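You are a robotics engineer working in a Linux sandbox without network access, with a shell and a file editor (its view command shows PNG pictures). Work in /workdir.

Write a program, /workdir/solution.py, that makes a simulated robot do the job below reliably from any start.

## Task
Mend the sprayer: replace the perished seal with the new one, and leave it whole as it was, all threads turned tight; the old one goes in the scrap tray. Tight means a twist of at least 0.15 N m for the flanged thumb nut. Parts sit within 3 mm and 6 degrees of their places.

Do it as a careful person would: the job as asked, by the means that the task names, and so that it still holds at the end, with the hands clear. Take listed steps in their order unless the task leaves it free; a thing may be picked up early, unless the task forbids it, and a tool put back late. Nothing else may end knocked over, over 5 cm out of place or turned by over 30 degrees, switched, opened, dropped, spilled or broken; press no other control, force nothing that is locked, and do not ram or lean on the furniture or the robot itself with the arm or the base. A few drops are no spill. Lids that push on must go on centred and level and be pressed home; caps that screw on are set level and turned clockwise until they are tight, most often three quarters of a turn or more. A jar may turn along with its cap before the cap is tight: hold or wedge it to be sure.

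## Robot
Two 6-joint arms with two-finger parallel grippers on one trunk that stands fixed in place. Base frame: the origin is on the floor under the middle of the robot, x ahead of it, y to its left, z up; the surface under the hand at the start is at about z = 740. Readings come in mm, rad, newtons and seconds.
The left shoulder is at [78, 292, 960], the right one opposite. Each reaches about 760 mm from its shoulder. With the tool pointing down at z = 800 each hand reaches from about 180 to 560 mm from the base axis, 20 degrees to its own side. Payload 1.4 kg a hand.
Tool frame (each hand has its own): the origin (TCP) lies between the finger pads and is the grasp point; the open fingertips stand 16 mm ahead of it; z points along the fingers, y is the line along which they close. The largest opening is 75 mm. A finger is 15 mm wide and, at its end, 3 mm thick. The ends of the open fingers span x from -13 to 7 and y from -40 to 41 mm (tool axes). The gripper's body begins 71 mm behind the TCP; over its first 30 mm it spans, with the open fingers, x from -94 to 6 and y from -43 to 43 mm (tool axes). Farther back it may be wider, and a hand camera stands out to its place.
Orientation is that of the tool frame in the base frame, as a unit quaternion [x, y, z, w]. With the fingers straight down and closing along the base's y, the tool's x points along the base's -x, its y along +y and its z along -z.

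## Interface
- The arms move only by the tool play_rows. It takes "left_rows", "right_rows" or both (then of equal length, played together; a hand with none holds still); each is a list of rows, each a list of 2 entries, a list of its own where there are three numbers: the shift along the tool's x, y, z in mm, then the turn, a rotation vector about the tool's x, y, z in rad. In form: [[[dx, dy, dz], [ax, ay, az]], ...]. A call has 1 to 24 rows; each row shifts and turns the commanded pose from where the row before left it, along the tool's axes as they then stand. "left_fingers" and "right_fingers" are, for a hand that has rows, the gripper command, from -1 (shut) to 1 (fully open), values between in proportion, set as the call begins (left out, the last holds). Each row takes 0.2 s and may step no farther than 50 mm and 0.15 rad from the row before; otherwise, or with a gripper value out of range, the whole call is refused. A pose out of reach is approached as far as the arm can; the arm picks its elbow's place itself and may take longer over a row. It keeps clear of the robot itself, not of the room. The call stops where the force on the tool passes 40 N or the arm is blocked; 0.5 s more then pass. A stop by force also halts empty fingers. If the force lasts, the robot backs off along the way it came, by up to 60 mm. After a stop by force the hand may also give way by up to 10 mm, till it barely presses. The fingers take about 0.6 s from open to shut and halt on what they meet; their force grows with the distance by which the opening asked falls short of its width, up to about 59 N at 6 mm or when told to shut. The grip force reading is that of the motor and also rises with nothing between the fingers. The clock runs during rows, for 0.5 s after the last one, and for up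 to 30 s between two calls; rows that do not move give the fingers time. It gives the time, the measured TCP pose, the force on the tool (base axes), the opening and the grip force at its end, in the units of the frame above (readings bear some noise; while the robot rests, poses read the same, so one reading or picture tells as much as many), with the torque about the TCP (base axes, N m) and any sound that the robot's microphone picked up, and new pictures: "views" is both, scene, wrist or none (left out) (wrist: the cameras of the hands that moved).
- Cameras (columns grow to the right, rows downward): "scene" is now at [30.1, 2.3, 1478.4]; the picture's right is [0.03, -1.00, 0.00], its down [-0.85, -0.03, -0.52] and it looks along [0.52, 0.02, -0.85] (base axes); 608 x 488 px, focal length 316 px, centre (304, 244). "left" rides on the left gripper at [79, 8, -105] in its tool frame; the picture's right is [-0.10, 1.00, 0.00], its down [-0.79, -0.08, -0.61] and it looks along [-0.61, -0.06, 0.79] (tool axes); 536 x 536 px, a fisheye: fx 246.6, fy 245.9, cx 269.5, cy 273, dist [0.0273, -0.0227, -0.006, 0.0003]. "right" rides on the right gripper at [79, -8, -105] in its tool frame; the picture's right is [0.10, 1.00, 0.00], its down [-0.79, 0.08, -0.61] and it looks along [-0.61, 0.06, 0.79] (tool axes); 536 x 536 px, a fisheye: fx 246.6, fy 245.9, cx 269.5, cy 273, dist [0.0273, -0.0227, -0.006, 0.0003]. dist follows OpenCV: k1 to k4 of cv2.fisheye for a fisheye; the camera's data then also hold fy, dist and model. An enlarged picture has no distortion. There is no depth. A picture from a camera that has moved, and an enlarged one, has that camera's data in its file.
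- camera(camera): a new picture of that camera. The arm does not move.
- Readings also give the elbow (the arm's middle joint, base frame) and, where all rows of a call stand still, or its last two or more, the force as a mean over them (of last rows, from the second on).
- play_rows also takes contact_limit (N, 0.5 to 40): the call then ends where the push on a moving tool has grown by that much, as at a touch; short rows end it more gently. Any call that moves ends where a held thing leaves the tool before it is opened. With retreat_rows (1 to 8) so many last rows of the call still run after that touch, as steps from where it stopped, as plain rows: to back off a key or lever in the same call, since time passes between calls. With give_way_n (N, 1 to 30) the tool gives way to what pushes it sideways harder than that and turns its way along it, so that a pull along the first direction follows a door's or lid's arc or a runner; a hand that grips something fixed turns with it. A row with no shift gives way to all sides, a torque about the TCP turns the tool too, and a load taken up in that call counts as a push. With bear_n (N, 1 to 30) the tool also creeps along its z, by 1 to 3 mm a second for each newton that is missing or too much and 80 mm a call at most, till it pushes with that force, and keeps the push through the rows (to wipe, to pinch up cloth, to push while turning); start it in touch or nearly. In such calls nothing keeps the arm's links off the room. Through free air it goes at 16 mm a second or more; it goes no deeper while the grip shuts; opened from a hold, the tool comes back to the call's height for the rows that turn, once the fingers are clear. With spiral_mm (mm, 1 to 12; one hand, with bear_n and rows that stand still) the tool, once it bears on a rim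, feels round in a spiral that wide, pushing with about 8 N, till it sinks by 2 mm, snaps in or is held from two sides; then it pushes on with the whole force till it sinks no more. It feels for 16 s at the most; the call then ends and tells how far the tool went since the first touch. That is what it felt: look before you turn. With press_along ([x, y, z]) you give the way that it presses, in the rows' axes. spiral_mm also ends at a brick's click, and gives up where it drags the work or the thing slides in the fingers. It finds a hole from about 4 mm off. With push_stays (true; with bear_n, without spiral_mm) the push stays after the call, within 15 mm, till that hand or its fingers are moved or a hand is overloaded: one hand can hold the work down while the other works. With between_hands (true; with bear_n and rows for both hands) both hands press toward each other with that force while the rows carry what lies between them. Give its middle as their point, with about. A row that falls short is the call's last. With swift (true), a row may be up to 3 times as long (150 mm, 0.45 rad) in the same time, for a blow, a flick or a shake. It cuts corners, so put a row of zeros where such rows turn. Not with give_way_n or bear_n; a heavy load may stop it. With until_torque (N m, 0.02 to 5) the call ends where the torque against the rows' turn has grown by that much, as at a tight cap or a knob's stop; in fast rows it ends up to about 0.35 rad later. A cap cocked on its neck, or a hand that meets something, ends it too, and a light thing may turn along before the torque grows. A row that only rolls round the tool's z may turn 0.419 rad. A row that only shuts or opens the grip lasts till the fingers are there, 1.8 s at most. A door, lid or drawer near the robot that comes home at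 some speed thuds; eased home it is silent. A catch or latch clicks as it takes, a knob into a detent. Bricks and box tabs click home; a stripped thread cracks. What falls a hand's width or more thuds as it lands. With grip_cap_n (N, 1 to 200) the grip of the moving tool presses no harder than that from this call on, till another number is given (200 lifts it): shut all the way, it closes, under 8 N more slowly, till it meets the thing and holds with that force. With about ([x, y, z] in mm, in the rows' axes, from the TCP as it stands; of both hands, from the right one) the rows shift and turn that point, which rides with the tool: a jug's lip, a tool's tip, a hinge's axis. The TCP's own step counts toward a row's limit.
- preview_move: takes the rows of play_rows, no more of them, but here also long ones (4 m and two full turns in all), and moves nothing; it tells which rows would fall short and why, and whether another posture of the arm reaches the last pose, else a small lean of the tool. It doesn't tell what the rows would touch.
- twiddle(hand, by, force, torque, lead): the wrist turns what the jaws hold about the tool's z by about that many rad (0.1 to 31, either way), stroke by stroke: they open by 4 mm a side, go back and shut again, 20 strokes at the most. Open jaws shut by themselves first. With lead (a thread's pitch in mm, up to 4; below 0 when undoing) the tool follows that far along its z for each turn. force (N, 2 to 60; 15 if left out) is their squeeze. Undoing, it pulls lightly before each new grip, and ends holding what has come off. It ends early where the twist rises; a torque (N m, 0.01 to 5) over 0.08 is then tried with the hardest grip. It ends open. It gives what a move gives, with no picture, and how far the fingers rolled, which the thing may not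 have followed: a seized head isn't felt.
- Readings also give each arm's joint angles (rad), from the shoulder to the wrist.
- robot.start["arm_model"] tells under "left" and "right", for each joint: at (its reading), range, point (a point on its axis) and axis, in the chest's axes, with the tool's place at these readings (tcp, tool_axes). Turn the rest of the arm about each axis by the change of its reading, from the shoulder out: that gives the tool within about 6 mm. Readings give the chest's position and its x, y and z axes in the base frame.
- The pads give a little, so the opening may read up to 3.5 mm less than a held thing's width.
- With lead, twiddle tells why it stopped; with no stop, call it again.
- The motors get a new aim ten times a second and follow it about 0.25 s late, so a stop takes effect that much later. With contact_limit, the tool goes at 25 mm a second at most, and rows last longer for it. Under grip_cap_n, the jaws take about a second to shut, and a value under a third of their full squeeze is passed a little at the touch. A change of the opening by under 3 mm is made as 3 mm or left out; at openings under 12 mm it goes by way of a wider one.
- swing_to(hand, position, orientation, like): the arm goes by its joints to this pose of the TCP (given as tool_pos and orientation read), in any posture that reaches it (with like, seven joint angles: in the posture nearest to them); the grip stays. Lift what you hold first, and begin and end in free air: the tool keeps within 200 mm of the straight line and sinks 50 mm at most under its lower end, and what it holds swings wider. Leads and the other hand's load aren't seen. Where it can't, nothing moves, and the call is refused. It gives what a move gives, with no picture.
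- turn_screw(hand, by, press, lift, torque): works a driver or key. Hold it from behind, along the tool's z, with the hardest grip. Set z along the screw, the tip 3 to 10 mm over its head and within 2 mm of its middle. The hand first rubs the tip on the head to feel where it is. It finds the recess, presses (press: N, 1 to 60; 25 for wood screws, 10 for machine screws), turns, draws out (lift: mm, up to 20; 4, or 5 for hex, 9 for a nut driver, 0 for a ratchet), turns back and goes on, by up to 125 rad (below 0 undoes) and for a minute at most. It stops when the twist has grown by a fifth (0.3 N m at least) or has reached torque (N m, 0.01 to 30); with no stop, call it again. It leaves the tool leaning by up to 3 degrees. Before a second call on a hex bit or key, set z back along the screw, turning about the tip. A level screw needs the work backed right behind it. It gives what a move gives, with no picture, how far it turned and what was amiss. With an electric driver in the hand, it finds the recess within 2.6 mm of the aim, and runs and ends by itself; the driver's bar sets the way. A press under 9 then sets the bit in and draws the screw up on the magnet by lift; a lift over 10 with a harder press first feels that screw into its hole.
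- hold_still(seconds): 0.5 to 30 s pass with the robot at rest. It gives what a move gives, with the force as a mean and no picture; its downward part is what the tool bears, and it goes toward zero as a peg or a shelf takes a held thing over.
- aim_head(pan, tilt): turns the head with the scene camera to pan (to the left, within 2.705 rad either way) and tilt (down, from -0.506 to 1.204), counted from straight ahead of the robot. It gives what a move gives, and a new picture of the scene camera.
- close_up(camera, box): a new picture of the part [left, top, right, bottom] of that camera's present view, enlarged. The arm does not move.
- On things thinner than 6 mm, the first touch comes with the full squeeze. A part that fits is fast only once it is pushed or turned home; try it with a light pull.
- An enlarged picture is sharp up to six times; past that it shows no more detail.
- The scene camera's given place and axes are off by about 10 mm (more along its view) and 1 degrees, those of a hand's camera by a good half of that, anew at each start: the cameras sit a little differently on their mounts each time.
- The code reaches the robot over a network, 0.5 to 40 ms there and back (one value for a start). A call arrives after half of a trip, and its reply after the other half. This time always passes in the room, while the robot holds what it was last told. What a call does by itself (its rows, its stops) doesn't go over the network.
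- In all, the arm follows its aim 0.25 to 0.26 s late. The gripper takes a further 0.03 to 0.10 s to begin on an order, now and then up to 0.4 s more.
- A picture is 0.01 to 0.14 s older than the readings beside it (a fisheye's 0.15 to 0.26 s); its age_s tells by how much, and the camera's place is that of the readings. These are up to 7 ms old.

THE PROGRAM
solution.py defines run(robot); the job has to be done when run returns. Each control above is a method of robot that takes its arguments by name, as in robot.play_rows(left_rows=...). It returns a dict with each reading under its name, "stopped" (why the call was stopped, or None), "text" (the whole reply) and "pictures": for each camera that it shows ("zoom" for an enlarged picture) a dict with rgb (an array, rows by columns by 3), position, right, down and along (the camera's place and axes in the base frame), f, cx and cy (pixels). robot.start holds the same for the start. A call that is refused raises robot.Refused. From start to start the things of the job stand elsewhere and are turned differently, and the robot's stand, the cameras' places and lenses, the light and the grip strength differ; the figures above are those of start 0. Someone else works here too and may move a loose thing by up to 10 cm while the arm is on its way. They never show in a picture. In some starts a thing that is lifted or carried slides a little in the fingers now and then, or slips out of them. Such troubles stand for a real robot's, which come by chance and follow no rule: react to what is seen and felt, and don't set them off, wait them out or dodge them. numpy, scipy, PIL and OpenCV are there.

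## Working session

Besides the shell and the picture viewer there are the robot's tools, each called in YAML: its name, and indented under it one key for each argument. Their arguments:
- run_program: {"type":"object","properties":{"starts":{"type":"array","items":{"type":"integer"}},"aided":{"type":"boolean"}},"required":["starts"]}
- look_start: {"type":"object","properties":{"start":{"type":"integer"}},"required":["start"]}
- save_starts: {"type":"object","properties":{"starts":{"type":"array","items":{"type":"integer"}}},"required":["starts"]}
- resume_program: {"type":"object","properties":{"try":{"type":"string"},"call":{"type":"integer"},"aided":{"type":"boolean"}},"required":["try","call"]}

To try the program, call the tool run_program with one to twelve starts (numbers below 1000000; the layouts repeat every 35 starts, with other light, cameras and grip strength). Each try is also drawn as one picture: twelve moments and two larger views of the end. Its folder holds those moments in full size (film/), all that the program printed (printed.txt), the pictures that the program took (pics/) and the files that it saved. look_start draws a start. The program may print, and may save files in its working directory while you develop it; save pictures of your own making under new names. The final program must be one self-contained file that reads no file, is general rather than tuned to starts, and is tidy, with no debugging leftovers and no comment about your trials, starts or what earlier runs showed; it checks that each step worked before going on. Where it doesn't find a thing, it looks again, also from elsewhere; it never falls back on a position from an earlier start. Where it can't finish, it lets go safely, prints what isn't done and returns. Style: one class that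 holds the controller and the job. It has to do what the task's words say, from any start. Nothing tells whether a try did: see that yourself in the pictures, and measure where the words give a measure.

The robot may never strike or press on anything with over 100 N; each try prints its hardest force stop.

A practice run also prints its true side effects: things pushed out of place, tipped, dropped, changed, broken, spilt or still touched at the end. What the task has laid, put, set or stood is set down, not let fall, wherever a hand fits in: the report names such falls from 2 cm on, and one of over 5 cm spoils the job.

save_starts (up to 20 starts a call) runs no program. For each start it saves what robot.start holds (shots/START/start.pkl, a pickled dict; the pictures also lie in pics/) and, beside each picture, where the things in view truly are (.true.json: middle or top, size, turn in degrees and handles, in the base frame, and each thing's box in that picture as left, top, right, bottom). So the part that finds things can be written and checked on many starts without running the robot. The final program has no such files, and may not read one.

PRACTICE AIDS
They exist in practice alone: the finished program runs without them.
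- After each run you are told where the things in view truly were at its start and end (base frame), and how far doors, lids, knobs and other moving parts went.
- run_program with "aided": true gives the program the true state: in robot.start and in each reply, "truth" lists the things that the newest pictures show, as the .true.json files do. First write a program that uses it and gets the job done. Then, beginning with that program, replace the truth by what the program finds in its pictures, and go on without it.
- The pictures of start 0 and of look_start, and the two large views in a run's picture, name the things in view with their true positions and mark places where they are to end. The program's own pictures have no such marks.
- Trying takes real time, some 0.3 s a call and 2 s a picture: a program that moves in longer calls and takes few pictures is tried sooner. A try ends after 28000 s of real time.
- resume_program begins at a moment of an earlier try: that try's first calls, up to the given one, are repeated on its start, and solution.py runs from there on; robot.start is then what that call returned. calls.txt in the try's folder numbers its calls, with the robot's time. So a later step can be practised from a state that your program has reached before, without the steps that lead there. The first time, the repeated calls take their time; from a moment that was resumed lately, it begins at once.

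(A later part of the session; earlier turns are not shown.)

View /tmp/a.png

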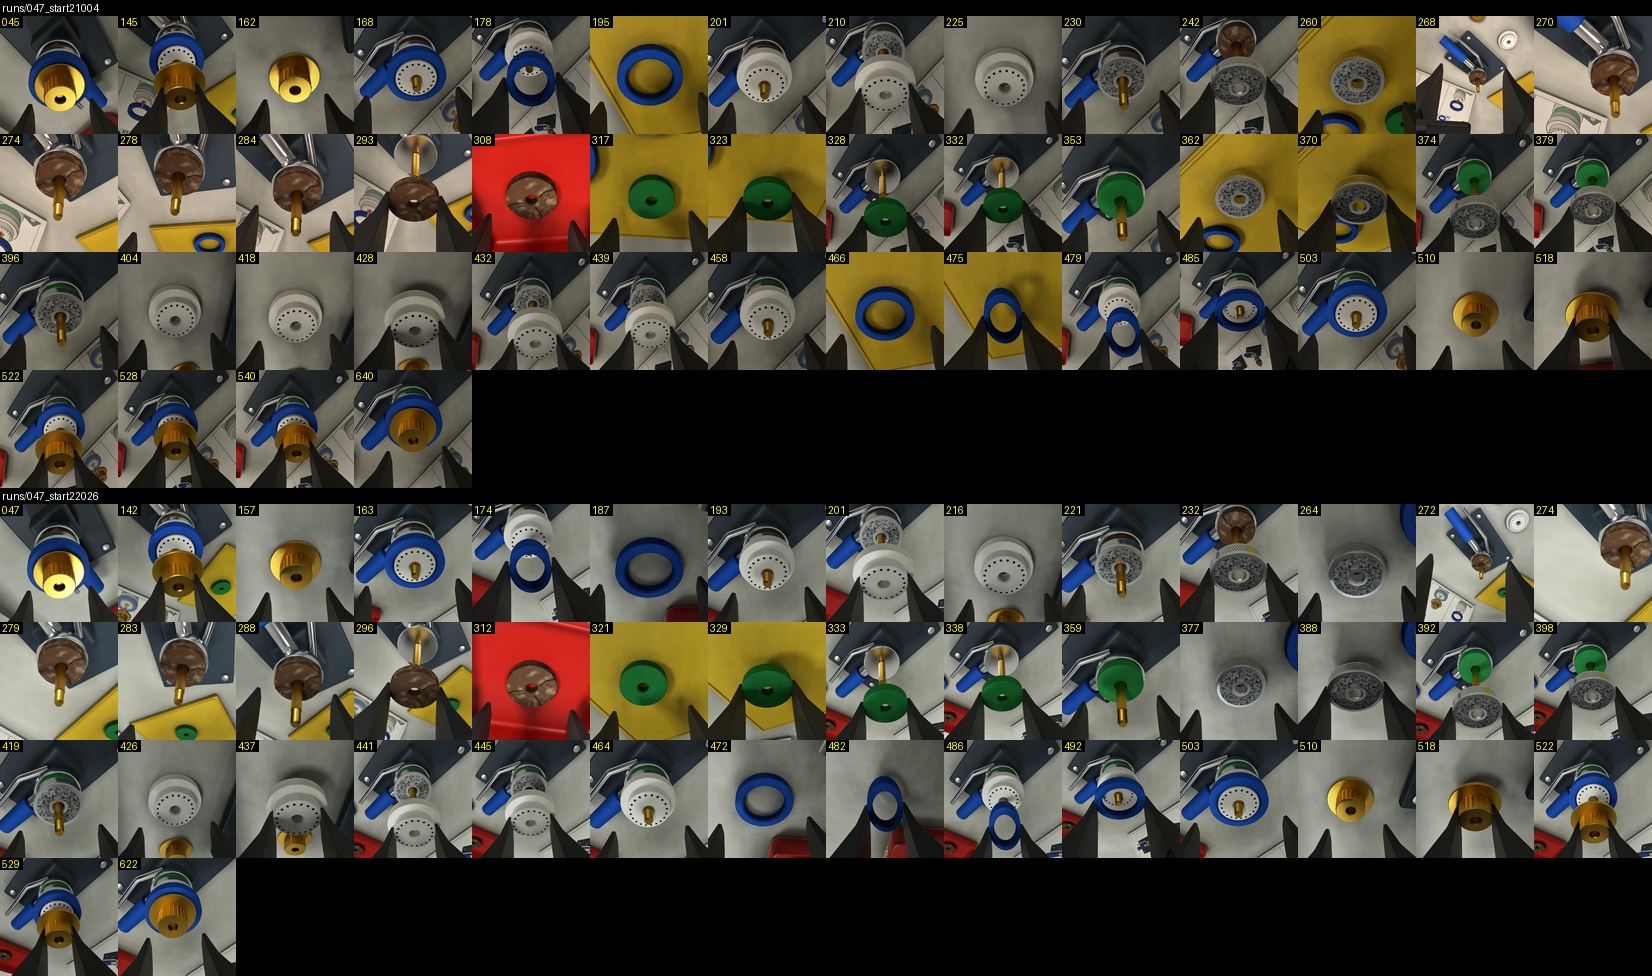

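View /tmp/b.png

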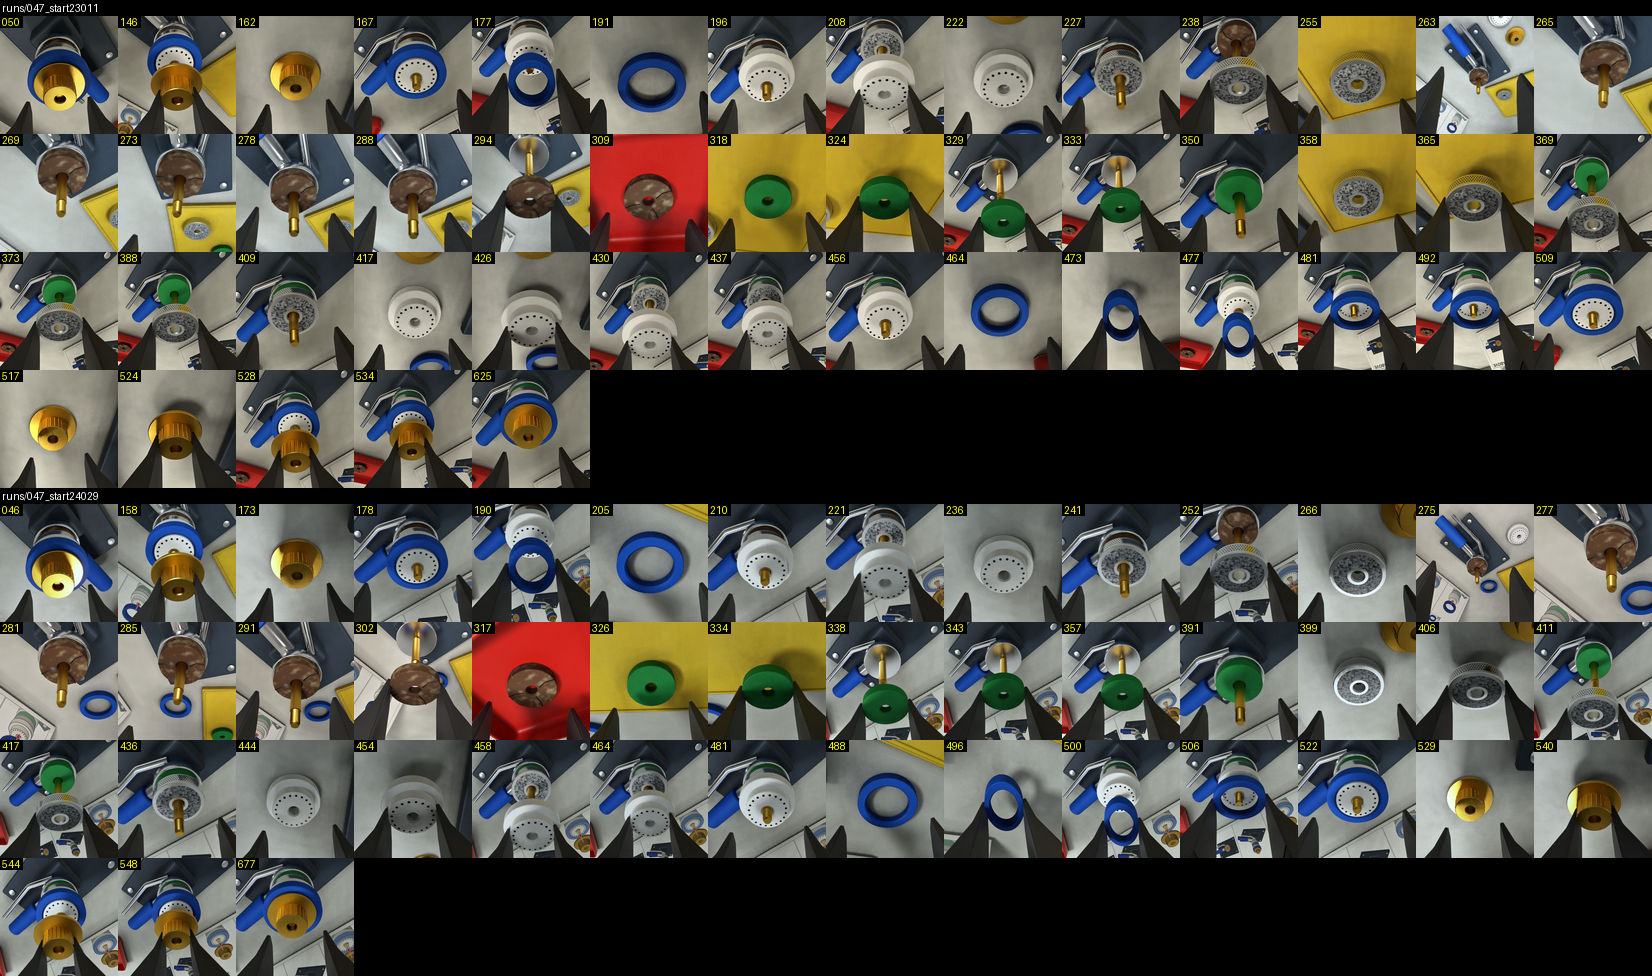

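View /tmp/c.png

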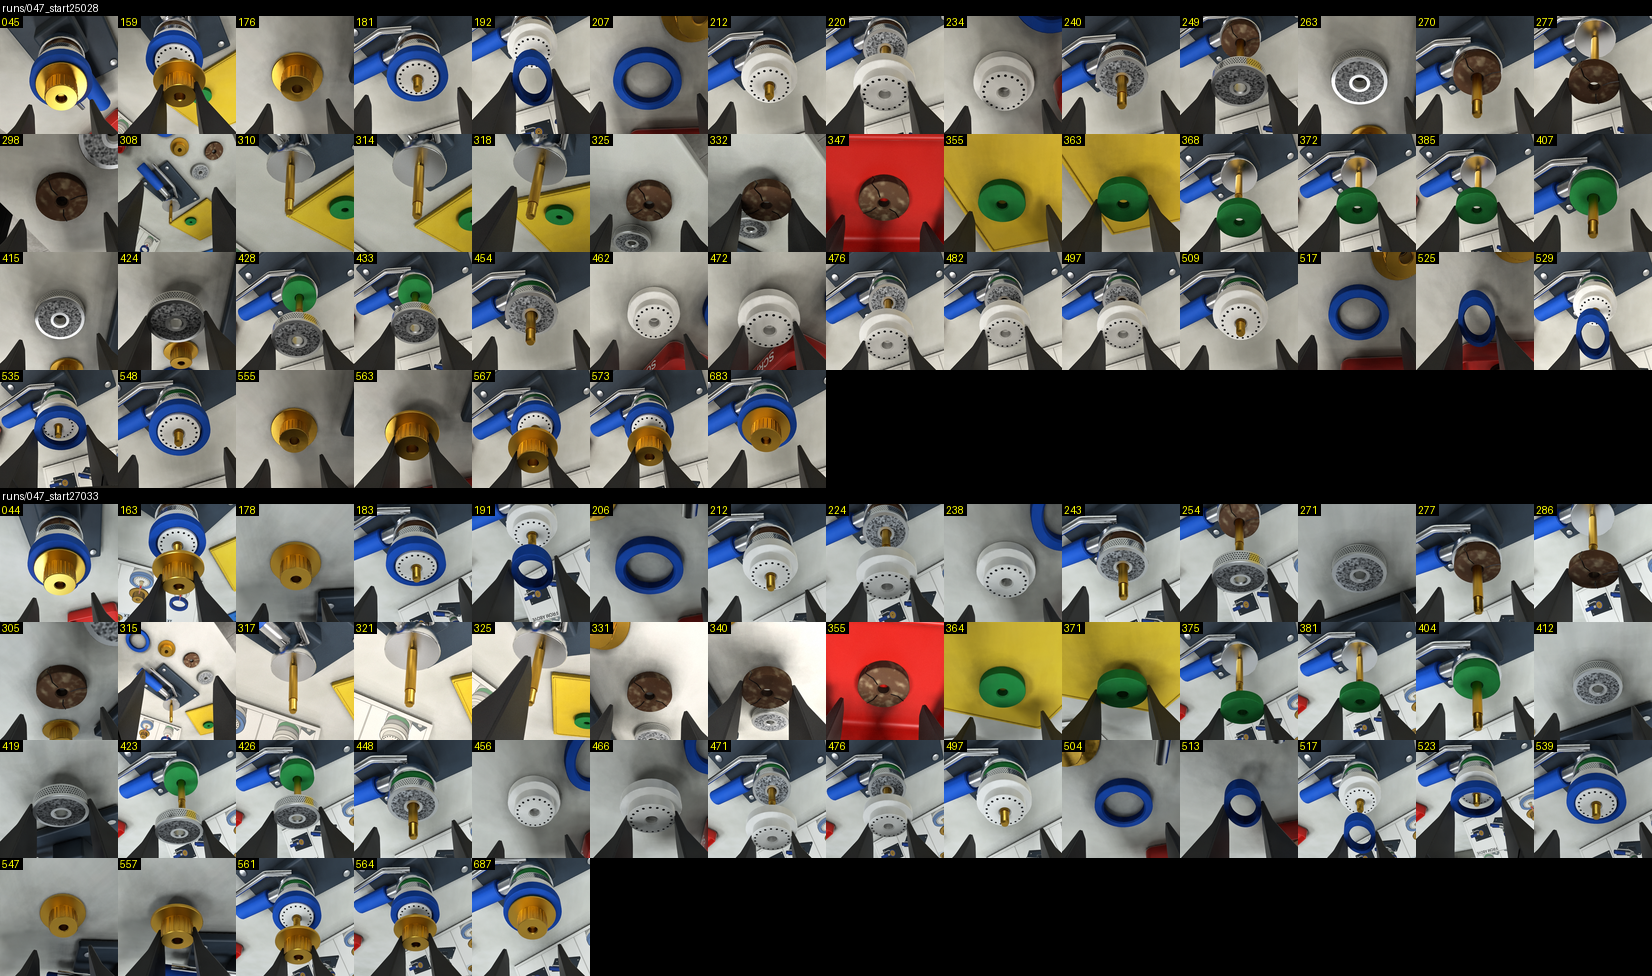

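View /tmp/d.png

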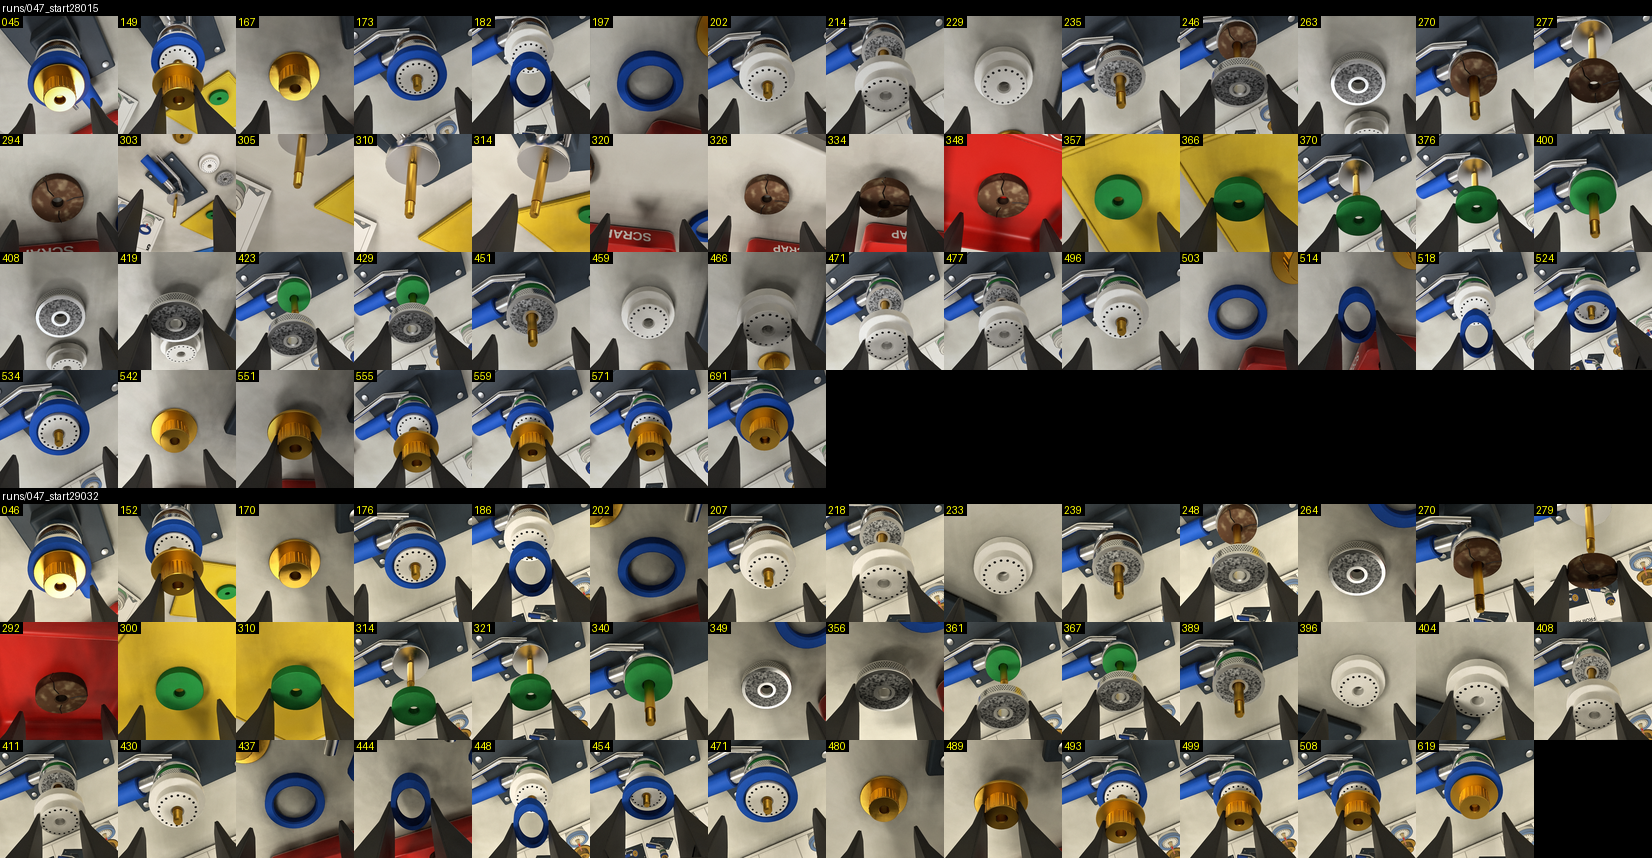

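View /tmp/e.png

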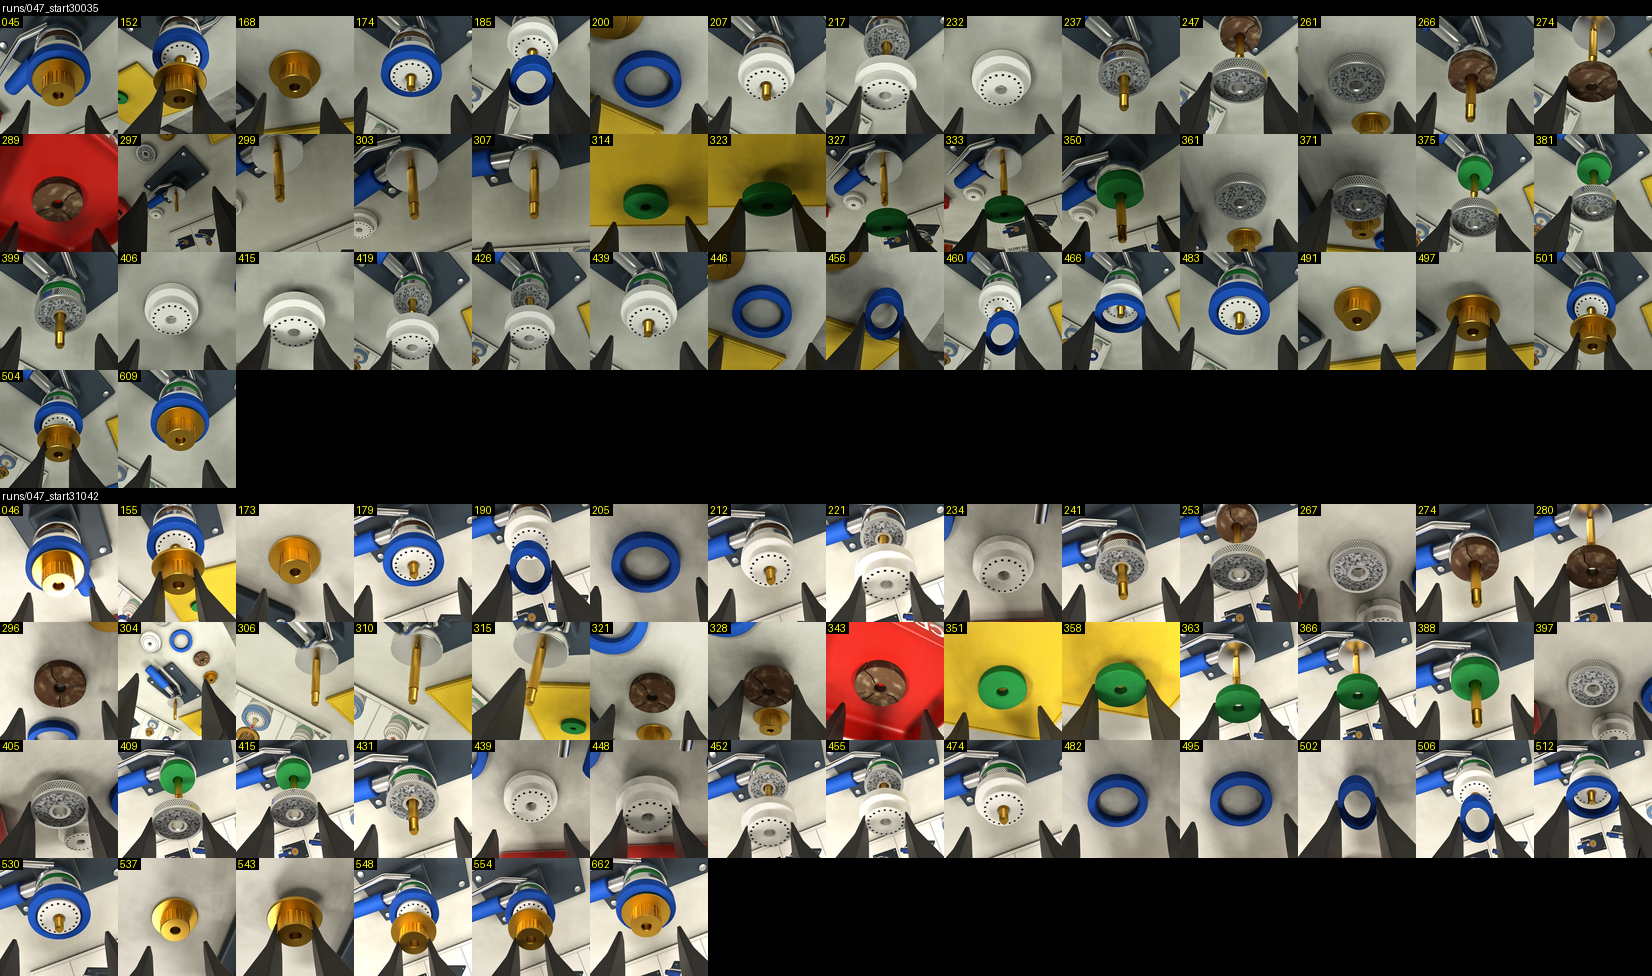

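run_program:
  starts: [42000,42702,43406,44107,44808,45509,46212,46914,47618,48320,49021,49722]

```text
start 42000: the program ran to its end; ended at 935 s after 627 calls; force stops 0; side effects: none; picture: runs/048_start42000/film.png
truly, at the start (base frame, mm): new seal middle [433.0, 291.0, 753.0], turned -33.0 degrees; gauze strainer middle [465.0, 111.0, 838.0], turned -90.0 degrees; spray face middle [465.0, 111.0, 854.0], turned -90.0 degrees; bumper ring middle [465.0, 111.0, 859.0], turned -90.0 degrees; flanged thumb nut middle [465.0, 111.0, 874.0], turned -90.0 degrees; perished seal middle [465.0, 111.0, 827.0], turned -90.0 degrees; scrap tray top [465.0, -210.0, 744.0], turned 67.0 degrees; spray valve stand middle [465.0, 90.0, 809.0], turned -90.0 degrees; yellow spares board middle [420.0, 322.0, 744.0], turned -91.0 degrees; scrap tray middle [465.0, -210.0, 755.0], turned -113.0 degrees
truly, at the end (base frame, mm): new seal middle [464.0, 111.0, 827.0], turned -57.0 degrees; gauze strainer middle [465.0, 111.0, 838.0], turned -92.0 degrees; spray face middle [465.0, 112.0, 854.0], turned -90.0 degrees; bumper ring middle [464.0, 112.0, 859.0], turned -90.0 degrees; flanged thumb nut middle [465.0, 111.0, 874.0], turned 169.0 degrees; perished seal middle [463.0, -212.0, 749.0], turned 158.0 degrees; scrap tray top [465.0, -210.0, 744.0], turned 67.0 degrees; yellow spares board middle [420.0, 322.0, 744.0], turned -91.0 degrees; green water glass middle [502.0, -584.0, 784.0], turned 90.0 degrees; scrap tray middle [465.0, -210.0, 755.0], turned -113.0 degrees; red coffee beaker middle [502.0, -664.0, 782.0], turned 90.0 degrees; wash jet middle [552.0, 600.0, 763.0], turned 90.0 degrees; red coffee beaker middle [600.0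, -584.0, 782.0], turned 90.0 degrees; spray valve stand middle [465.0, 90.0, 809.0], turned -90.0 degrees; drive jet middle [552.0, 660.0, 763.0], turned 90.0 degrees; wash jet middle [614.0, 600.0, 763.0], turned 90.0 degrees
The sprayer is mended and the old seal lies in the scrap tray.

start 42702: the program ran to its end; ended at 1175 s after 816 calls; force stops 0; side effects: none; picture: runs/048_start42702/film.png
truly, at the start (base frame, mm): new seal middle [514.0, 259.0, 753.0], turned 145.0 degrees; gauze strainer middle [515.0, 61.0, 838.0], turned -90.0 degrees; spray face middle [515.0, 61.0, 854.0], turned -90.0 degrees; bumper ring middle [515.0, 61.0, 859.0], turned -90.0 degrees; flanged thumb nut middle [515.0, 61.0, 874.0], turned -90.0 degrees; perished seal middle [515.0, 61.0, 827.0], turned -90.0 degrees; scrap tray top [533.0, -233.0, 744.0], turned 115.0 degrees; spray valve stand middle [515.0, 40.0, 809.0], turned -90.0 degrees; yellow spares board middle [530.0, 291.0, 744.0], turned -91.0 degrees; scrap tray middle [533.0, -233.0, 755.0], turned -65.0 degrees
truly, at the end (base frame, mm): new seal middle [515.0, 61.0, 827.0], turned 125.0 degrees; gauze strainer middle [515.0, 61.0, 838.0], turned -90.0 degrees; spray face middle [516.0, 61.0, 854.0], turned -90.0 degrees; bumper ring middle [515.0, 61.0, 859.0], turned -84.0 degrees; flanged thumb nut middle [515.0, 61.0, 874.0], turned -169.0 degrees; perished seal middle [534.0, -235.0, 749.0], turned 113.0 degrees; scrap tray top [533.0, -233.0, 744.0], turned 115.0 degrees; yellow spares board middle [530.0, 291.0, 744.0], turned -91.0 degrees; scrap tray middle [533.0, -233.0, 755.0], turned -65.0 degrees; green water glass middle [552.0, -634.0, 784.0], turned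 90.0 degrees; wash jet middle [602.0, 550.0, 763.0], turned 90.0 degrees
The sprayer is mended and the old seal lies in the scrap tray.

start 43406: the program ran to its end; ended at 1201 s after 757 calls; force stops 0; side effects: none; picture: runs/048_start43406/film.png
truly, at the start (base frame, mm): new seal middle [479.0, 280.0, 753.0], turned 99.0 degrees; gauze strainer middle [465.0, 61.0, 838.0], turned -90.0 degrees; spray face middle [465.0, 61.0, 854.0], turned -90.0 degrees; bumper ring middle [465.0, 61.0, 859.0], turned -90.0 degrees; flanged thumb nut middle [465.0, 61.0, 874.0], turned -90.0 degrees; perished seal middle [465.0, 61.0, 827.0], turned -90.0 degrees; scrap tray top [452.0, -236.0, 744.0], turned 80.0 degrees; spray valve stand middle [465.0, 40.0, 809.0], turned -90.0 degrees; yellow spares board middle [444.0, 313.0, 744.0], turned -98.0 degrees; scrap tray middle [452.0, -236.0, 755.0], turned -100.0 degrees
truly, at the end (base frame, mm): new seal middle [464.0, 62.0, 827.0], turned 72.0 degrees; gauze strainer middle [466.0, 61.0, 838.0], turned -90.0 degrees; spray face middle [465.0, 62.0, 854.0], turned -79.0 degrees; bumper ring middle [466.0, 62.0, 859.0], turned -97.0 degrees; flanged thumb nut middle [465.0, 61.0, 874.0], turned 152.0 degrees; perished seal middle [451.0, -237.0, 749.0], turned -124.0 degrees; scrap tray top [452.0, -235.0, 744.0], turned 80.0 degrees; yellow spares board middle [444.0, 313.0, 744.0], turned -98.0 degrees; scrap tray middle [452.0, -235.0, 755.0], turned -100.0 degrees; green water glass middle [502.0, -634.0, 784.0], turned 90.0 degrees; wash jet middle [552.0, 550.0, 763.0], turned 90.0 degrees; drive jet middle [552.0, 610.0, 763.0], turned 90.0 degrees; red coffee beaker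 middle [502.0, -714.0, 782.0], turned 90.0 degrees; red coffee beaker middle [600.0, -634.0, 782.0], turned 90.0 degrees; wash jet middle [614.0, 550.0, 763.0], turned 90.0 degrees
The sprayer is mended and the old seal lies in the scrap tray.

start 44107: the program ran to its end; ended at 1121 s after 708 calls; force stops 0; side effects: none; picture: runs/048_start44107/film.png
truly, at the start (base frame, mm): new seal middle [451.0, 212.0, 753.0], turned -106.0 degrees; gauze strainer middle [465.0, -39.0, 838.0], turned -90.0 degrees; spray face middle [465.0, -39.0, 854.0], turned -90.0 degrees; bumper ring middle [465.0, -39.0, 859.0], turned -90.0 degrees; flanged thumb nut middle [465.0, -39.0, 874.0], turned -90.0 degrees; perished seal middle [465.0, -39.0, 827.0], turned -90.0 degrees; scrap tray top [474.0, -358.0, 744.0], turned 51.0 degrees; spray valve stand middle [465.0, -60.0, 809.0], turned -90.0 degrees; yellow spares board middle [448.0, 211.0, 744.0], turned -91.0 degrees; scrap tray middle [474.0, -358.0, 755.0], turned -129.0 degrees
truly, at the end (base frame, mm): new seal middle [465.0, -38.0, 827.0], turned -134.0 degrees; gauze strainer middle [465.0, -39.0, 838.0], turned -93.0 degrees; spray face middle [466.0, -38.0, 854.0], turned -111.0 degrees; bumper ring middle [466.0, -38.0, 859.0], turned -87.0 degrees; flanged thumb nut middle [465.0, -39.0, 874.0], turned 146.0 degrees; perished seal middle [472.0, -361.0, 749.0], turned -127.0 degrees; scrap tray top [474.0, -358.0, 744.0], turned 51.0 degrees; scrap tray middle [474.0, -358.0, 755.0], turned -129.0 degrees; wash jet middle [552.0, 450.0, 763.0], turned 90.0 degrees; yellow spares board middle [448.0, 211.0, 744.0], turned -91.0 degrees; drive jet middle [552.0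, 510.0, 763.0], turned 90.0 degrees; wash jet middle [614.0, 450.0, 763.0], turned 90.0 degrees; drive jet middle [614.0, 510.0, 763.0], turned 90.0 degrees; green water glass middle [502.0, -734.0, 784.0], turned 90.0 degrees
The sprayer is mended and the old seal lies in the scrap tray.

start 44808: the program ran to its end; ended at 1081 s after 612 calls; force stops 0; side effects: none; picture: runs/048_start44808/film.png
truly, at the start (base frame, mm): new seal middle [443.0, 201.0, 753.0], turned -48.0 degrees; gauze strainer middle [415.0, -39.0, 838.0], turned -90.0 degrees; spray face middle [415.0, -39.0, 854.0], turned -90.0 degrees; bumper ring middle [415.0, -39.0, 859.0], turned -90.0 degrees; flanged thumb nut middle [415.0, -39.0, 874.0], turned -90.0 degrees; perished seal middle [415.0, -39.0, 827.0], turned -90.0 degrees; scrap tray top [383.0, -356.0, 744.0], turned 71.0 degrees; spray valve stand middle [415.0, -60.0, 809.0], turned -90.0 degrees; scrap tray middle [383.0, -356.0, 755.0], turned -109.0 degrees; yellow spares board middle [417.0, 219.0, 744.0], turned -108.0 degrees
truly, at the end (base frame, mm): new seal middle [415.0, -38.0, 827.0], turned -76.0 degrees; gauze strainer middle [414.0, -39.0, 838.0], turned -90.0 degrees; spray face middle [416.0, -39.0, 854.0], turned -92.0 degrees; bumper ring middle [417.0, -39.0, 859.0], turned -88.0 degrees; flanged thumb nut middle [415.0, -39.0, 874.0], turned -154.0 degrees; perished seal middle [381.0, -359.0, 749.0], turned -136.0 degrees; scrap tray top [383.0, -356.0, 744.0], turned 71.0 degrees; scrap tray middle [383.0, -356.0, 755.0], turned -109.0 degrees; wash jet middle [502.0, 450.0, 763.0], turned 90.0 degrees; drive jet middle [502.0, 510.0, 763.0], turned 90.0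 degrees; yellow spares board middle [417.0, 219.0, 744.0], turned -108.0 degrees; wash jet middle [564.0, 450.0, 763.0], turned 90.0 degrees; drive jet middle [564.0, 510.0, 763.0], turned 90.0 degrees; green water glass middle [452.0, -734.0, 784.0], turned 90.0 degrees; blue jet board middle [595.0, 480.0, 749.0], turned -90.0 degrees; wash jet middle [626.0, 450.0, 763.0], turned 90.0 degrees
The sprayer is mended and the old seal lies in the scrap tray.

start 45509: the program ran to its end; ended at 901 s after 532 calls; force stops 0; side effects: none; picture: runs/048_start45509/film.png
truly, at the start (base frame, mm): new seal middle [367.0, 326.0, 753.0], turned -49.0 degrees; gauze strainer middle [415.0, 111.0, 838.0], turned -90.0 degrees; spray face middle [415.0, 111.0, 854.0], turned -90.0 degrees; bumper ring middle [415.0, 111.0, 859.0], turned -90.0 degrees; flanged thumb nut middle [415.0, 111.0, 874.0], turned -90.0 degrees; perished seal middle [415.0, 111.0, 827.0], turned -90.0 degrees; scrap tray top [392.0, -126.0, 744.0], turned 71.0 degrees; scrap tray middle [392.0, -126.0, 755.0], turned -109.0 degrees; green water glass middle [452.0, -584.0, 784.0], turned 90.0 degrees; yellow spares board middle [394.0, 366.0, 744.0], turned -72.0 degrees; spray valve stand middle [415.0, 90.0, 809.0], turned -90.0 degrees; red coffee beaker middle [550.0, -584.0, 782.0], turned 90.0 degrees; red coffee beaker middle [452.0, -664.0, 782.0], turned 90.0 degrees; amber water glass middle [648.0, -584.0, 781.0], turned 90.0 degrees; white drip tray middle [550.0, -664.0, 746.0], turned -90.0 degrees
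truly, at the end (base frame, mm): new seal middle [415.0, 111.0, 827.0], turned -81.0 degrees; gauze strainer middle [415.0, 112.0, 838.0], turned -91.0 degrees; spray face middle [415.0, 112.0, 854.0], turned 174.0 degrees; bumper ring middle [416.0, 112.0, 859.0], turned -86.0 degrees; flanged thumb nut middle [415.0, 111.0, 874.0], turned 158.0 degrees; perished seal middle [395.0, -128.0, 749.0], turned -114.0 degrees; scrap tray top [393.0, -126.0, 744.0], turned 71.0 degrees; yellow spares board middle [392.0, 371.0, 744.0], turned -71.0 degrees; green water glass middle [452.0, -584.0, 784.0], turned 90.0 degrees; wash jet middle [502.0, 600.0, 763.0], turned 90.0 degrees; red coffee beaker middle [452.0, -664.0, 782.0], turned 90.0 degrees; red coffee beaker middle [550.0, -584.0, 782.0], turned 90.0 degrees; scrap tray middle [393.0, -126.0, 755.0], turned -109.0 degrees; spray valve stand middle [415.0, 90.0, 809.0], turned -90.0 degrees; wash jet middle [564.0, 600.0, 763.0], turned 90.0 degrees; drive jet middle [564.0, 660.0, 763.0], turned 90.0 degrees
The sprayer is mended and the old seal lies in the scrap tray.

start 46212: the program ran to its end; ended at 435 s after 245 calls; force stops 0; side effects: none; picture: runs/048_start46212/film.png
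truly, at the start (base frame, mm): new seal middle [402.0, 313.0, 753.0], turned 33.0 degrees; gauze strainer middle [415.0, 61.0, 838.0], turned -90.0 degrees; spray face middle [415.0, 61.0, 854.0], turned -90.0 degrees; bumper ring middle [415.0, 61.0, 859.0], turned -90.0 degrees; flanged thumb nut middle [415.0, 61.0, 874.0], turned -90.0 degrees; perished seal middle [415.0, 61.0, 827.0], turned -90.0 degrees; scrap tray top [399.0, -181.0, 744.0], turned 75.0 degrees; scrap tray middle [399.0, -181.0, 755.0], turned -105.0 degrees; yellow spares board middle [381.0, 286.0, 744.0], turned -83.0 degrees; spray valve stand middle [415.0, 40.0, 809.0], turned -90.0 degrees; green water glass middle [452.0, -634.0, 784.0], turned 90.0 degrees; red coffee beaker middle [550.0, -634.0, 782.0], turned 90.0 degrees; leaflet middle [686.0, -24.0, 873.0], turned -92.0 degrees; red coffee beaker middle [452.0, -714.0, 782.0], turned 90.0 degrees; amber water glass middle [648.0, -634.0, 781.0], turned 90.0 degrees; wash jet middle [502.0, 550.0, 763.0], turned 90.0 degrees
truly, at the end (base frame, mm): new seal middle [402.0, 313.0, 753.0], turned 33.0 degrees; gauze strainer middle [415.0, 61.0, 838.0], turned -90.0 degrees; spray face middle [415.0, 62.0, 854.0], turned -90.0 degrees; bumper ring middle [406.0, 54.0, 863.0], turned -89.0 degrees; flanged thumb nut middle [324.0, -59.0, 750.0], turned -122.0 degrees; perished seal middle [415.0, 61.0, 827.0], turned -90.0 degrees; scrap tray top [399.0, -181.0, 744.0], turned 75.0 degrees; yellow spares board middle [381.0, 286.0, 744.0], turned -83.0 degrees; wash jet middle [502.0, 550.0, 763.0], turned 90.0 degrees; green water glass middle [452.0, -634.0, 784.0], turned 90.0 degrees; scrap tray middle [399.0, -181.0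, 755.0], turned -105.0 degrees; drive jet middle [502.0, 610.0, 763.0], turned 90.0 degrees; wash jet middle [564.0, 550.0, 763.0], turned 90.0 degrees; red coffee beaker middle [452.0, -714.0, 782.0], turned 90.0 degrees; red coffee beaker middle [550.0, -634.0, 782.0], turned 90.0 degrees; drive jet middle [564.0, 610.0, 763.0], turned 90.0 degrees
Stopped: the ring was not found. Not done: take the ring off, take the face off, take the strainer off, take the old seal off, fit the new seal, fit the strainer, fit the face, fit the ring, fit the nut.

start 46914: the program ran to its end; ended at 875 s after 602 calls; force stops 0; side effects: none; picture: runs/048_start46914/film.png
truly, at the start (base frame, mm): new seal middle [362.0, 316.0, 753.0], turned -51.0 degrees; gauze strainer middle [365.0, 111.0, 838.0], turned -90.0 degrees; spray face middle [365.0, 111.0, 854.0], turned -90.0 degrees; bumper ring middle [365.0, 111.0, 859.0], turned -90.0 degrees; flanged thumb nut middle [365.0, 111.0, 874.0], turned -90.0 degrees; perished seal middle [365.0, 111.0, 827.0], turned -90.0 degrees; scrap tray top [370.0, -119.0, 744.0], turned 98.0 degrees; scrap tray middle [370.0, -119.0, 755.0], turned -82.0 degrees; green water glass middle [402.0, -584.0, 784.0], turned 90.0 degrees; spray valve stand middle [365.0, 90.0, 809.0], turned -90.0 degrees; yellow spares board middle [364.0, 380.0, 744.0], turned -93.0 degrees; red coffee beaker middle [500.0, -584.0, 782.0], turned 90.0 degrees; amber water glass middle [598.0, -584.0, 781.0], turned 90.0 degrees; red coffee beaker middle [402.0, -664.0, 782.0], turned 90.0 degrees; white drip tray middle [500.0, -664.0, 746.0], turned -90.0 degrees; leaflet middle [659.0, 42.0, 873.0], turned -81.0 degrees
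truly, at the end (base frame, mm): new seal middle [365.0, 111.0, 827.0], turned -82.0 degrees; gauze strainer middle [365.0, 111.0, 838.0], turned -74.0 degrees; spray face middle [365.0, 112.0, 854.0], turned -99.0 degrees; bumper ring middle [365.0, 112.0, 859.0], turned -81.0 degrees; flanged thumb nut middle [365.0, 111.0, 874.0], turned -180.0 degrees; perished seal middle [374.0, -123.0, 749.0], turned -108.0 degrees; scrap tray top [371.0, -119.0, 744.0], turned 98.0 degrees; yellow spares board middle [364.0, 380.0, 744.0], turned -93.0 degrees; green water glass middle [402.0, -584.0, 784.0], turned 90.0 degrees; red coffee beaker middle [402.0, -664.0, 782.0], turned 90.0 degrees; red coffee beaker middle [500.0, -584.0, 782.0], turned 90.0 degrees; wash jet middle [514.0, 600.0, 763.0], turned 90.0 degrees; scrap tray middle [371.0, -119.0, 755.0], turned -82.0 degrees; spray valve stand middle [365.0, 90.0, 809.0], turned -90.0 degrees; amber water glass middle [598.0, -584.0, 781.0], turned 90.0 degrees; white drip tray middle [500.0, -664.0, 746.0], turned -90.0 degrees
The sprayer is mended and the old seal lies in the scrap tray.

start 47618: the program ran to its end; ended at 908 s after 570 calls; force stops 0; side effects: none; picture: runs/048_start47618/film.png
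truly, at the start (base frame, mm): new seal middle [308.0, 279.0, 753.0], turned 21.0 degrees; gauze strainer middle [365.0, 61.0, 838.0], turned -90.0 degrees; spray face middle [365.0, 61.0, 854.0], turned -90.0 degrees; bumper ring middle [365.0, 61.0, 859.0], turned -90.0 degrees; flanged thumb nut middle [365.0, 61.0, 874.0], turned -90.0 degrees; perished seal middle [365.0, 61.0, 827.0], turned -90.0 degrees; scrap tray top [382.0, -224.0, 744.0], turned 62.0 degrees; spray valve stand middle [365.0, 40.0, 809.0], turned -90.0 degrees; yellow spares board middle [315.0, 321.0, 744.0], turned -93.0 degrees; scrap tray middle [382.0, -224.0, 755.0], turned -118.0 degrees
truly, at the end (base frame, mm): new seal middle [364.0, 61.0, 827.0], turned -18.0 degrees; gauze strainer middle [365.0, 61.0, 838.0], turned -142.0 degrees; spray face middle [365.0, 62.0, 854.0], turned -89.0 degrees; bumper ring middle [365.0, 62.0, 859.0], turned -92.0 degrees; flanged thumb nut middle [365.0, 61.0, 874.0], turned -155.0 degrees; perished seal middle [377.0, -226.0, 749.0], turned -125.0 degrees; scrap tray top [382.0, -224.0, 744.0], turned 62.0 degrees; yellow spares board middle [315.0, 321.0, 744.0], turned -93.0 degrees; scrap tray middle [382.0, -224.0, 755.0], turned -118.0 degrees; wash jet middle [452.0, 550.0, 763.0], turned 90.0 degrees; green water glass middle [402.0, -634.0, 784.0], turned 90.0 degrees; drive jet middle [452.0, 610.0, 763.0], turned 90.0 degrees; wash jet middle [514.0, 550.0, 763.0], turned 90.0 degrees; red coffee beaker middle [500.0, -634.0, 782.0], turned 90.0 degrees; red coffee beaker middle [402.0, -714.0, 782.0], turned 90.0 degrees; drive jet middle [514.0, 610.0, 763.0], turned 90.0 degrees
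The sprayer is mended and the old seal lies in the scrap tray.

start 48320: the program ran to its end; ended at 1039 s after 641 calls; force stops 0; side effects: none; picture: runs/048_start48320/film.png
truly, at the start (base frame, mm): new seal middle [402.0, 301.0, 753.0], turned -174.0 degrees; gauze strainer middle [465.0, 61.0, 838.0], turned -90.0 degrees; spray face middle [465.0, 61.0, 854.0], turned -90.0 degrees; bumper ring middle [465.0, 61.0, 859.0], turned -90.0 degrees; flanged thumb nut middle [465.0, 61.0, 874.0], turned -90.0 degrees; perished seal middle [465.0, 61.0, 827.0], turned -90.0 degrees; scrap tray top [415.0, -247.0, 744.0], turned 56.0 degrees; spray valve stand middle [465.0, 40.0, 809.0], turned -90.0 degrees; scrap tray middle [415.0, -247.0, 755.0], turned -124.0 degrees; yellow spares board middle [435.0, 334.0, 744.0], turned -111.0 degrees
truly, at the end (base frame, mm): new seal middle [464.0, 61.0, 827.0], turned 154.0 degrees; gauze strainer middle [465.0, 61.0, 838.0], turned -90.0 degrees; spray face middle [466.0, 61.0, 854.0], turned -99.0 degrees; bumper ring middle [466.0, 61.0, 859.0], turned -88.0 degrees; flanged thumb nut middle [465.0, 61.0, 874.0], turned 162.0 degrees; perished seal middle [415.0, -247.0, 749.0], turned -126.0 degrees; scrap tray top [416.0, -247.0, 744.0], turned 56.0 degrees; yellow spares board middle [435.0, 334.0, 744.0], turned -111.0 degrees; scrap tray middle [416.0, -247.0, 755.0], turned -124.0 degrees; green water glass middle [502.0, -634.0, 784.0], turned 90.0 degrees; wash jet middle [552.0, 550.0, 763.0], turned 90.0 degrees; drive jet middle [552.0, 610.0, 763.0], turned 90.0 degrees; red coffee beaker middle [502.0, -714.0, 782.0], turned 90.0 degrees; wash jet middle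 [614.0, 550.0, 763.0], turned 90.0 degrees; red coffee beaker middle [600.0, -634.0, 782.0], turned 90.0 degrees
The sprayer is mended and the old seal lies in the scrap tray.

start 49021: the program ran to its end; ended at 1061 s after 696 calls; force stops 0; side effects: none; picture: runs/048_start49021/film.png
truly, at the start (base frame, mm): new seal middle [471.0, 315.0, 753.0], turned -175.0 degrees; gauze strainer middle [515.0, 61.0, 838.0], turned -90.0 degrees; spray face middle [515.0, 61.0, 854.0], turned -90.0 degrees; bumper ring middle [515.0, 61.0, 859.0], turned -90.0 degrees; flanged thumb nut middle [515.0, 61.0, 874.0], turned -90.0 degrees; perished seal middle [515.0, 61.0, 827.0], turned -90.0 degrees; scrap tray top [490.0, -218.0, 744.0], turned 90.0 degrees; spray valve stand middle [515.0, 40.0, 809.0], turned -90.0 degrees; yellow spares board middle [462.0, 321.0, 744.0], turned -94.0 degrees; scrap tray middle [490.0, -218.0, 755.0], turned -90.0 degrees
truly, at the end (base frame, mm): new seal middle [514.0, 61.0, 827.0], turned 156.0 degrees; gauze strainer middle [514.0, 61.0, 838.0], turned -90.0 degrees; spray face middle [515.0, 62.0, 854.0], turned -111.0 degrees; bumper ring middle [514.0, 63.0, 859.0], turned -166.0 degrees; flanged thumb nut middle [515.0, 61.0, 874.0], turned 119.0 degrees; perished seal middle [490.0, -220.0, 749.0], turned -176.0 degrees; scrap tray top [490.0, -218.0, 744.0], turned 90.0 degrees; yellow spares board middle [462.0, 321.0, 744.0], turned -94.0 degrees; scrap tray middle [490.0, -218.0, 755.0], turned -90.0 degrees; wash jet middle [602.0, 550.0, 763.0], turned 90.0 degrees; green water glass middle [552.0, -634.0, 784.0], turned 90.0 degrees; drive jet middle [602.0, 610.0, 763.0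], turned 90.0 degrees
The sprayer is mended and the old seal lies in the scrap tray.

start 49722: the program ran to its end; ended at 939 s after 575 calls; force stops 0; side effects: none; picture: runs/048_start49722/film.png
truly, at the start (base frame, mm): new seal middle [410.0, 374.0, 753.0], turned 8.0 degrees; gauze strainer middle [415.0, 111.0, 838.0], turned -90.0 degrees; spray face middle [415.0, 111.0, 854.0], turned -90.0 degrees; bumper ring middle [415.0, 111.0, 859.0], turned -90.0 degrees; flanged thumb nut middle [415.0, 111.0, 874.0], turned -90.0 degrees; perished seal middle [415.0, 111.0, 827.0], turned -90.0 degrees; scrap tray top [409.0, -150.0, 744.0], turned 81.0 degrees; scrap tray middle [409.0, -150.0, 755.0], turned -99.0 degrees; yellow spares board middle [368.0, 347.0, 744.0], turned -85.0 degrees; green water glass middle [452.0, -584.0, 784.0], turned 90.0 degrees; spray valve stand middle [415.0, 90.0, 809.0], turned -90.0 degrees; red coffee beaker middle [550.0, -584.0, 782.0], turned 90.0 degrees; red coffee beaker middle [452.0, -664.0, 782.0], turned 90.0 degrees; amber water glass middle [648.0, -584.0, 781.0], turned 90.0 degrees; white drip tray middle [550.0, -664.0, 746.0], turned -90.0 degrees
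truly, at the end (base frame, mm): new seal middle [414.0, 111.0, 827.0], turned -32.0 degrees; gauze strainer middle [415.0, 112.0, 838.0], turned -90.0 degrees; spray face middle [415.0, 112.0, 854.0], turned 173.0 degrees; bumper ring middle [416.0, 112.0, 859.0], turned -84.0 degrees; flanged thumb nut middle [415.0, 111.0, 874.0], turned 162.0 degrees; perished seal middle [411.0, -153.0, 749.0], turned -114.0 degrees; scrap tray top [411.0, -153.0, 744.0], turned 81.0 degrees; yellow spares board middle [368.0, 347.0, 744.0], turned -85.0 degrees; green water glass middle [452.0, -584.0, 784.0], turned 90.0 degrees; red coffee beaker middle [452.0, -664.0, 782.0], turned 90.0 degrees; wash jet middle [502.0, 600.0, 763.0], turned 90.0 degrees; red coffee beaker middle [550.0, -584.0, 782.0], turned 90.0 degrees; scrap tray middle [411.0, -153.0, 755.0], turned -99.0 degrees; spray valve stand middle [415.0, 90.0, 809.0], turned -90.0 degrees; drive jet middle [502.0, 660.0, 763.0], turned 90.0 degrees; wash jet middle [564.0, 600.0, 763.0], turned 90.0 degrees
The sprayer is mended and the old seal lies in the scrap tray.
```

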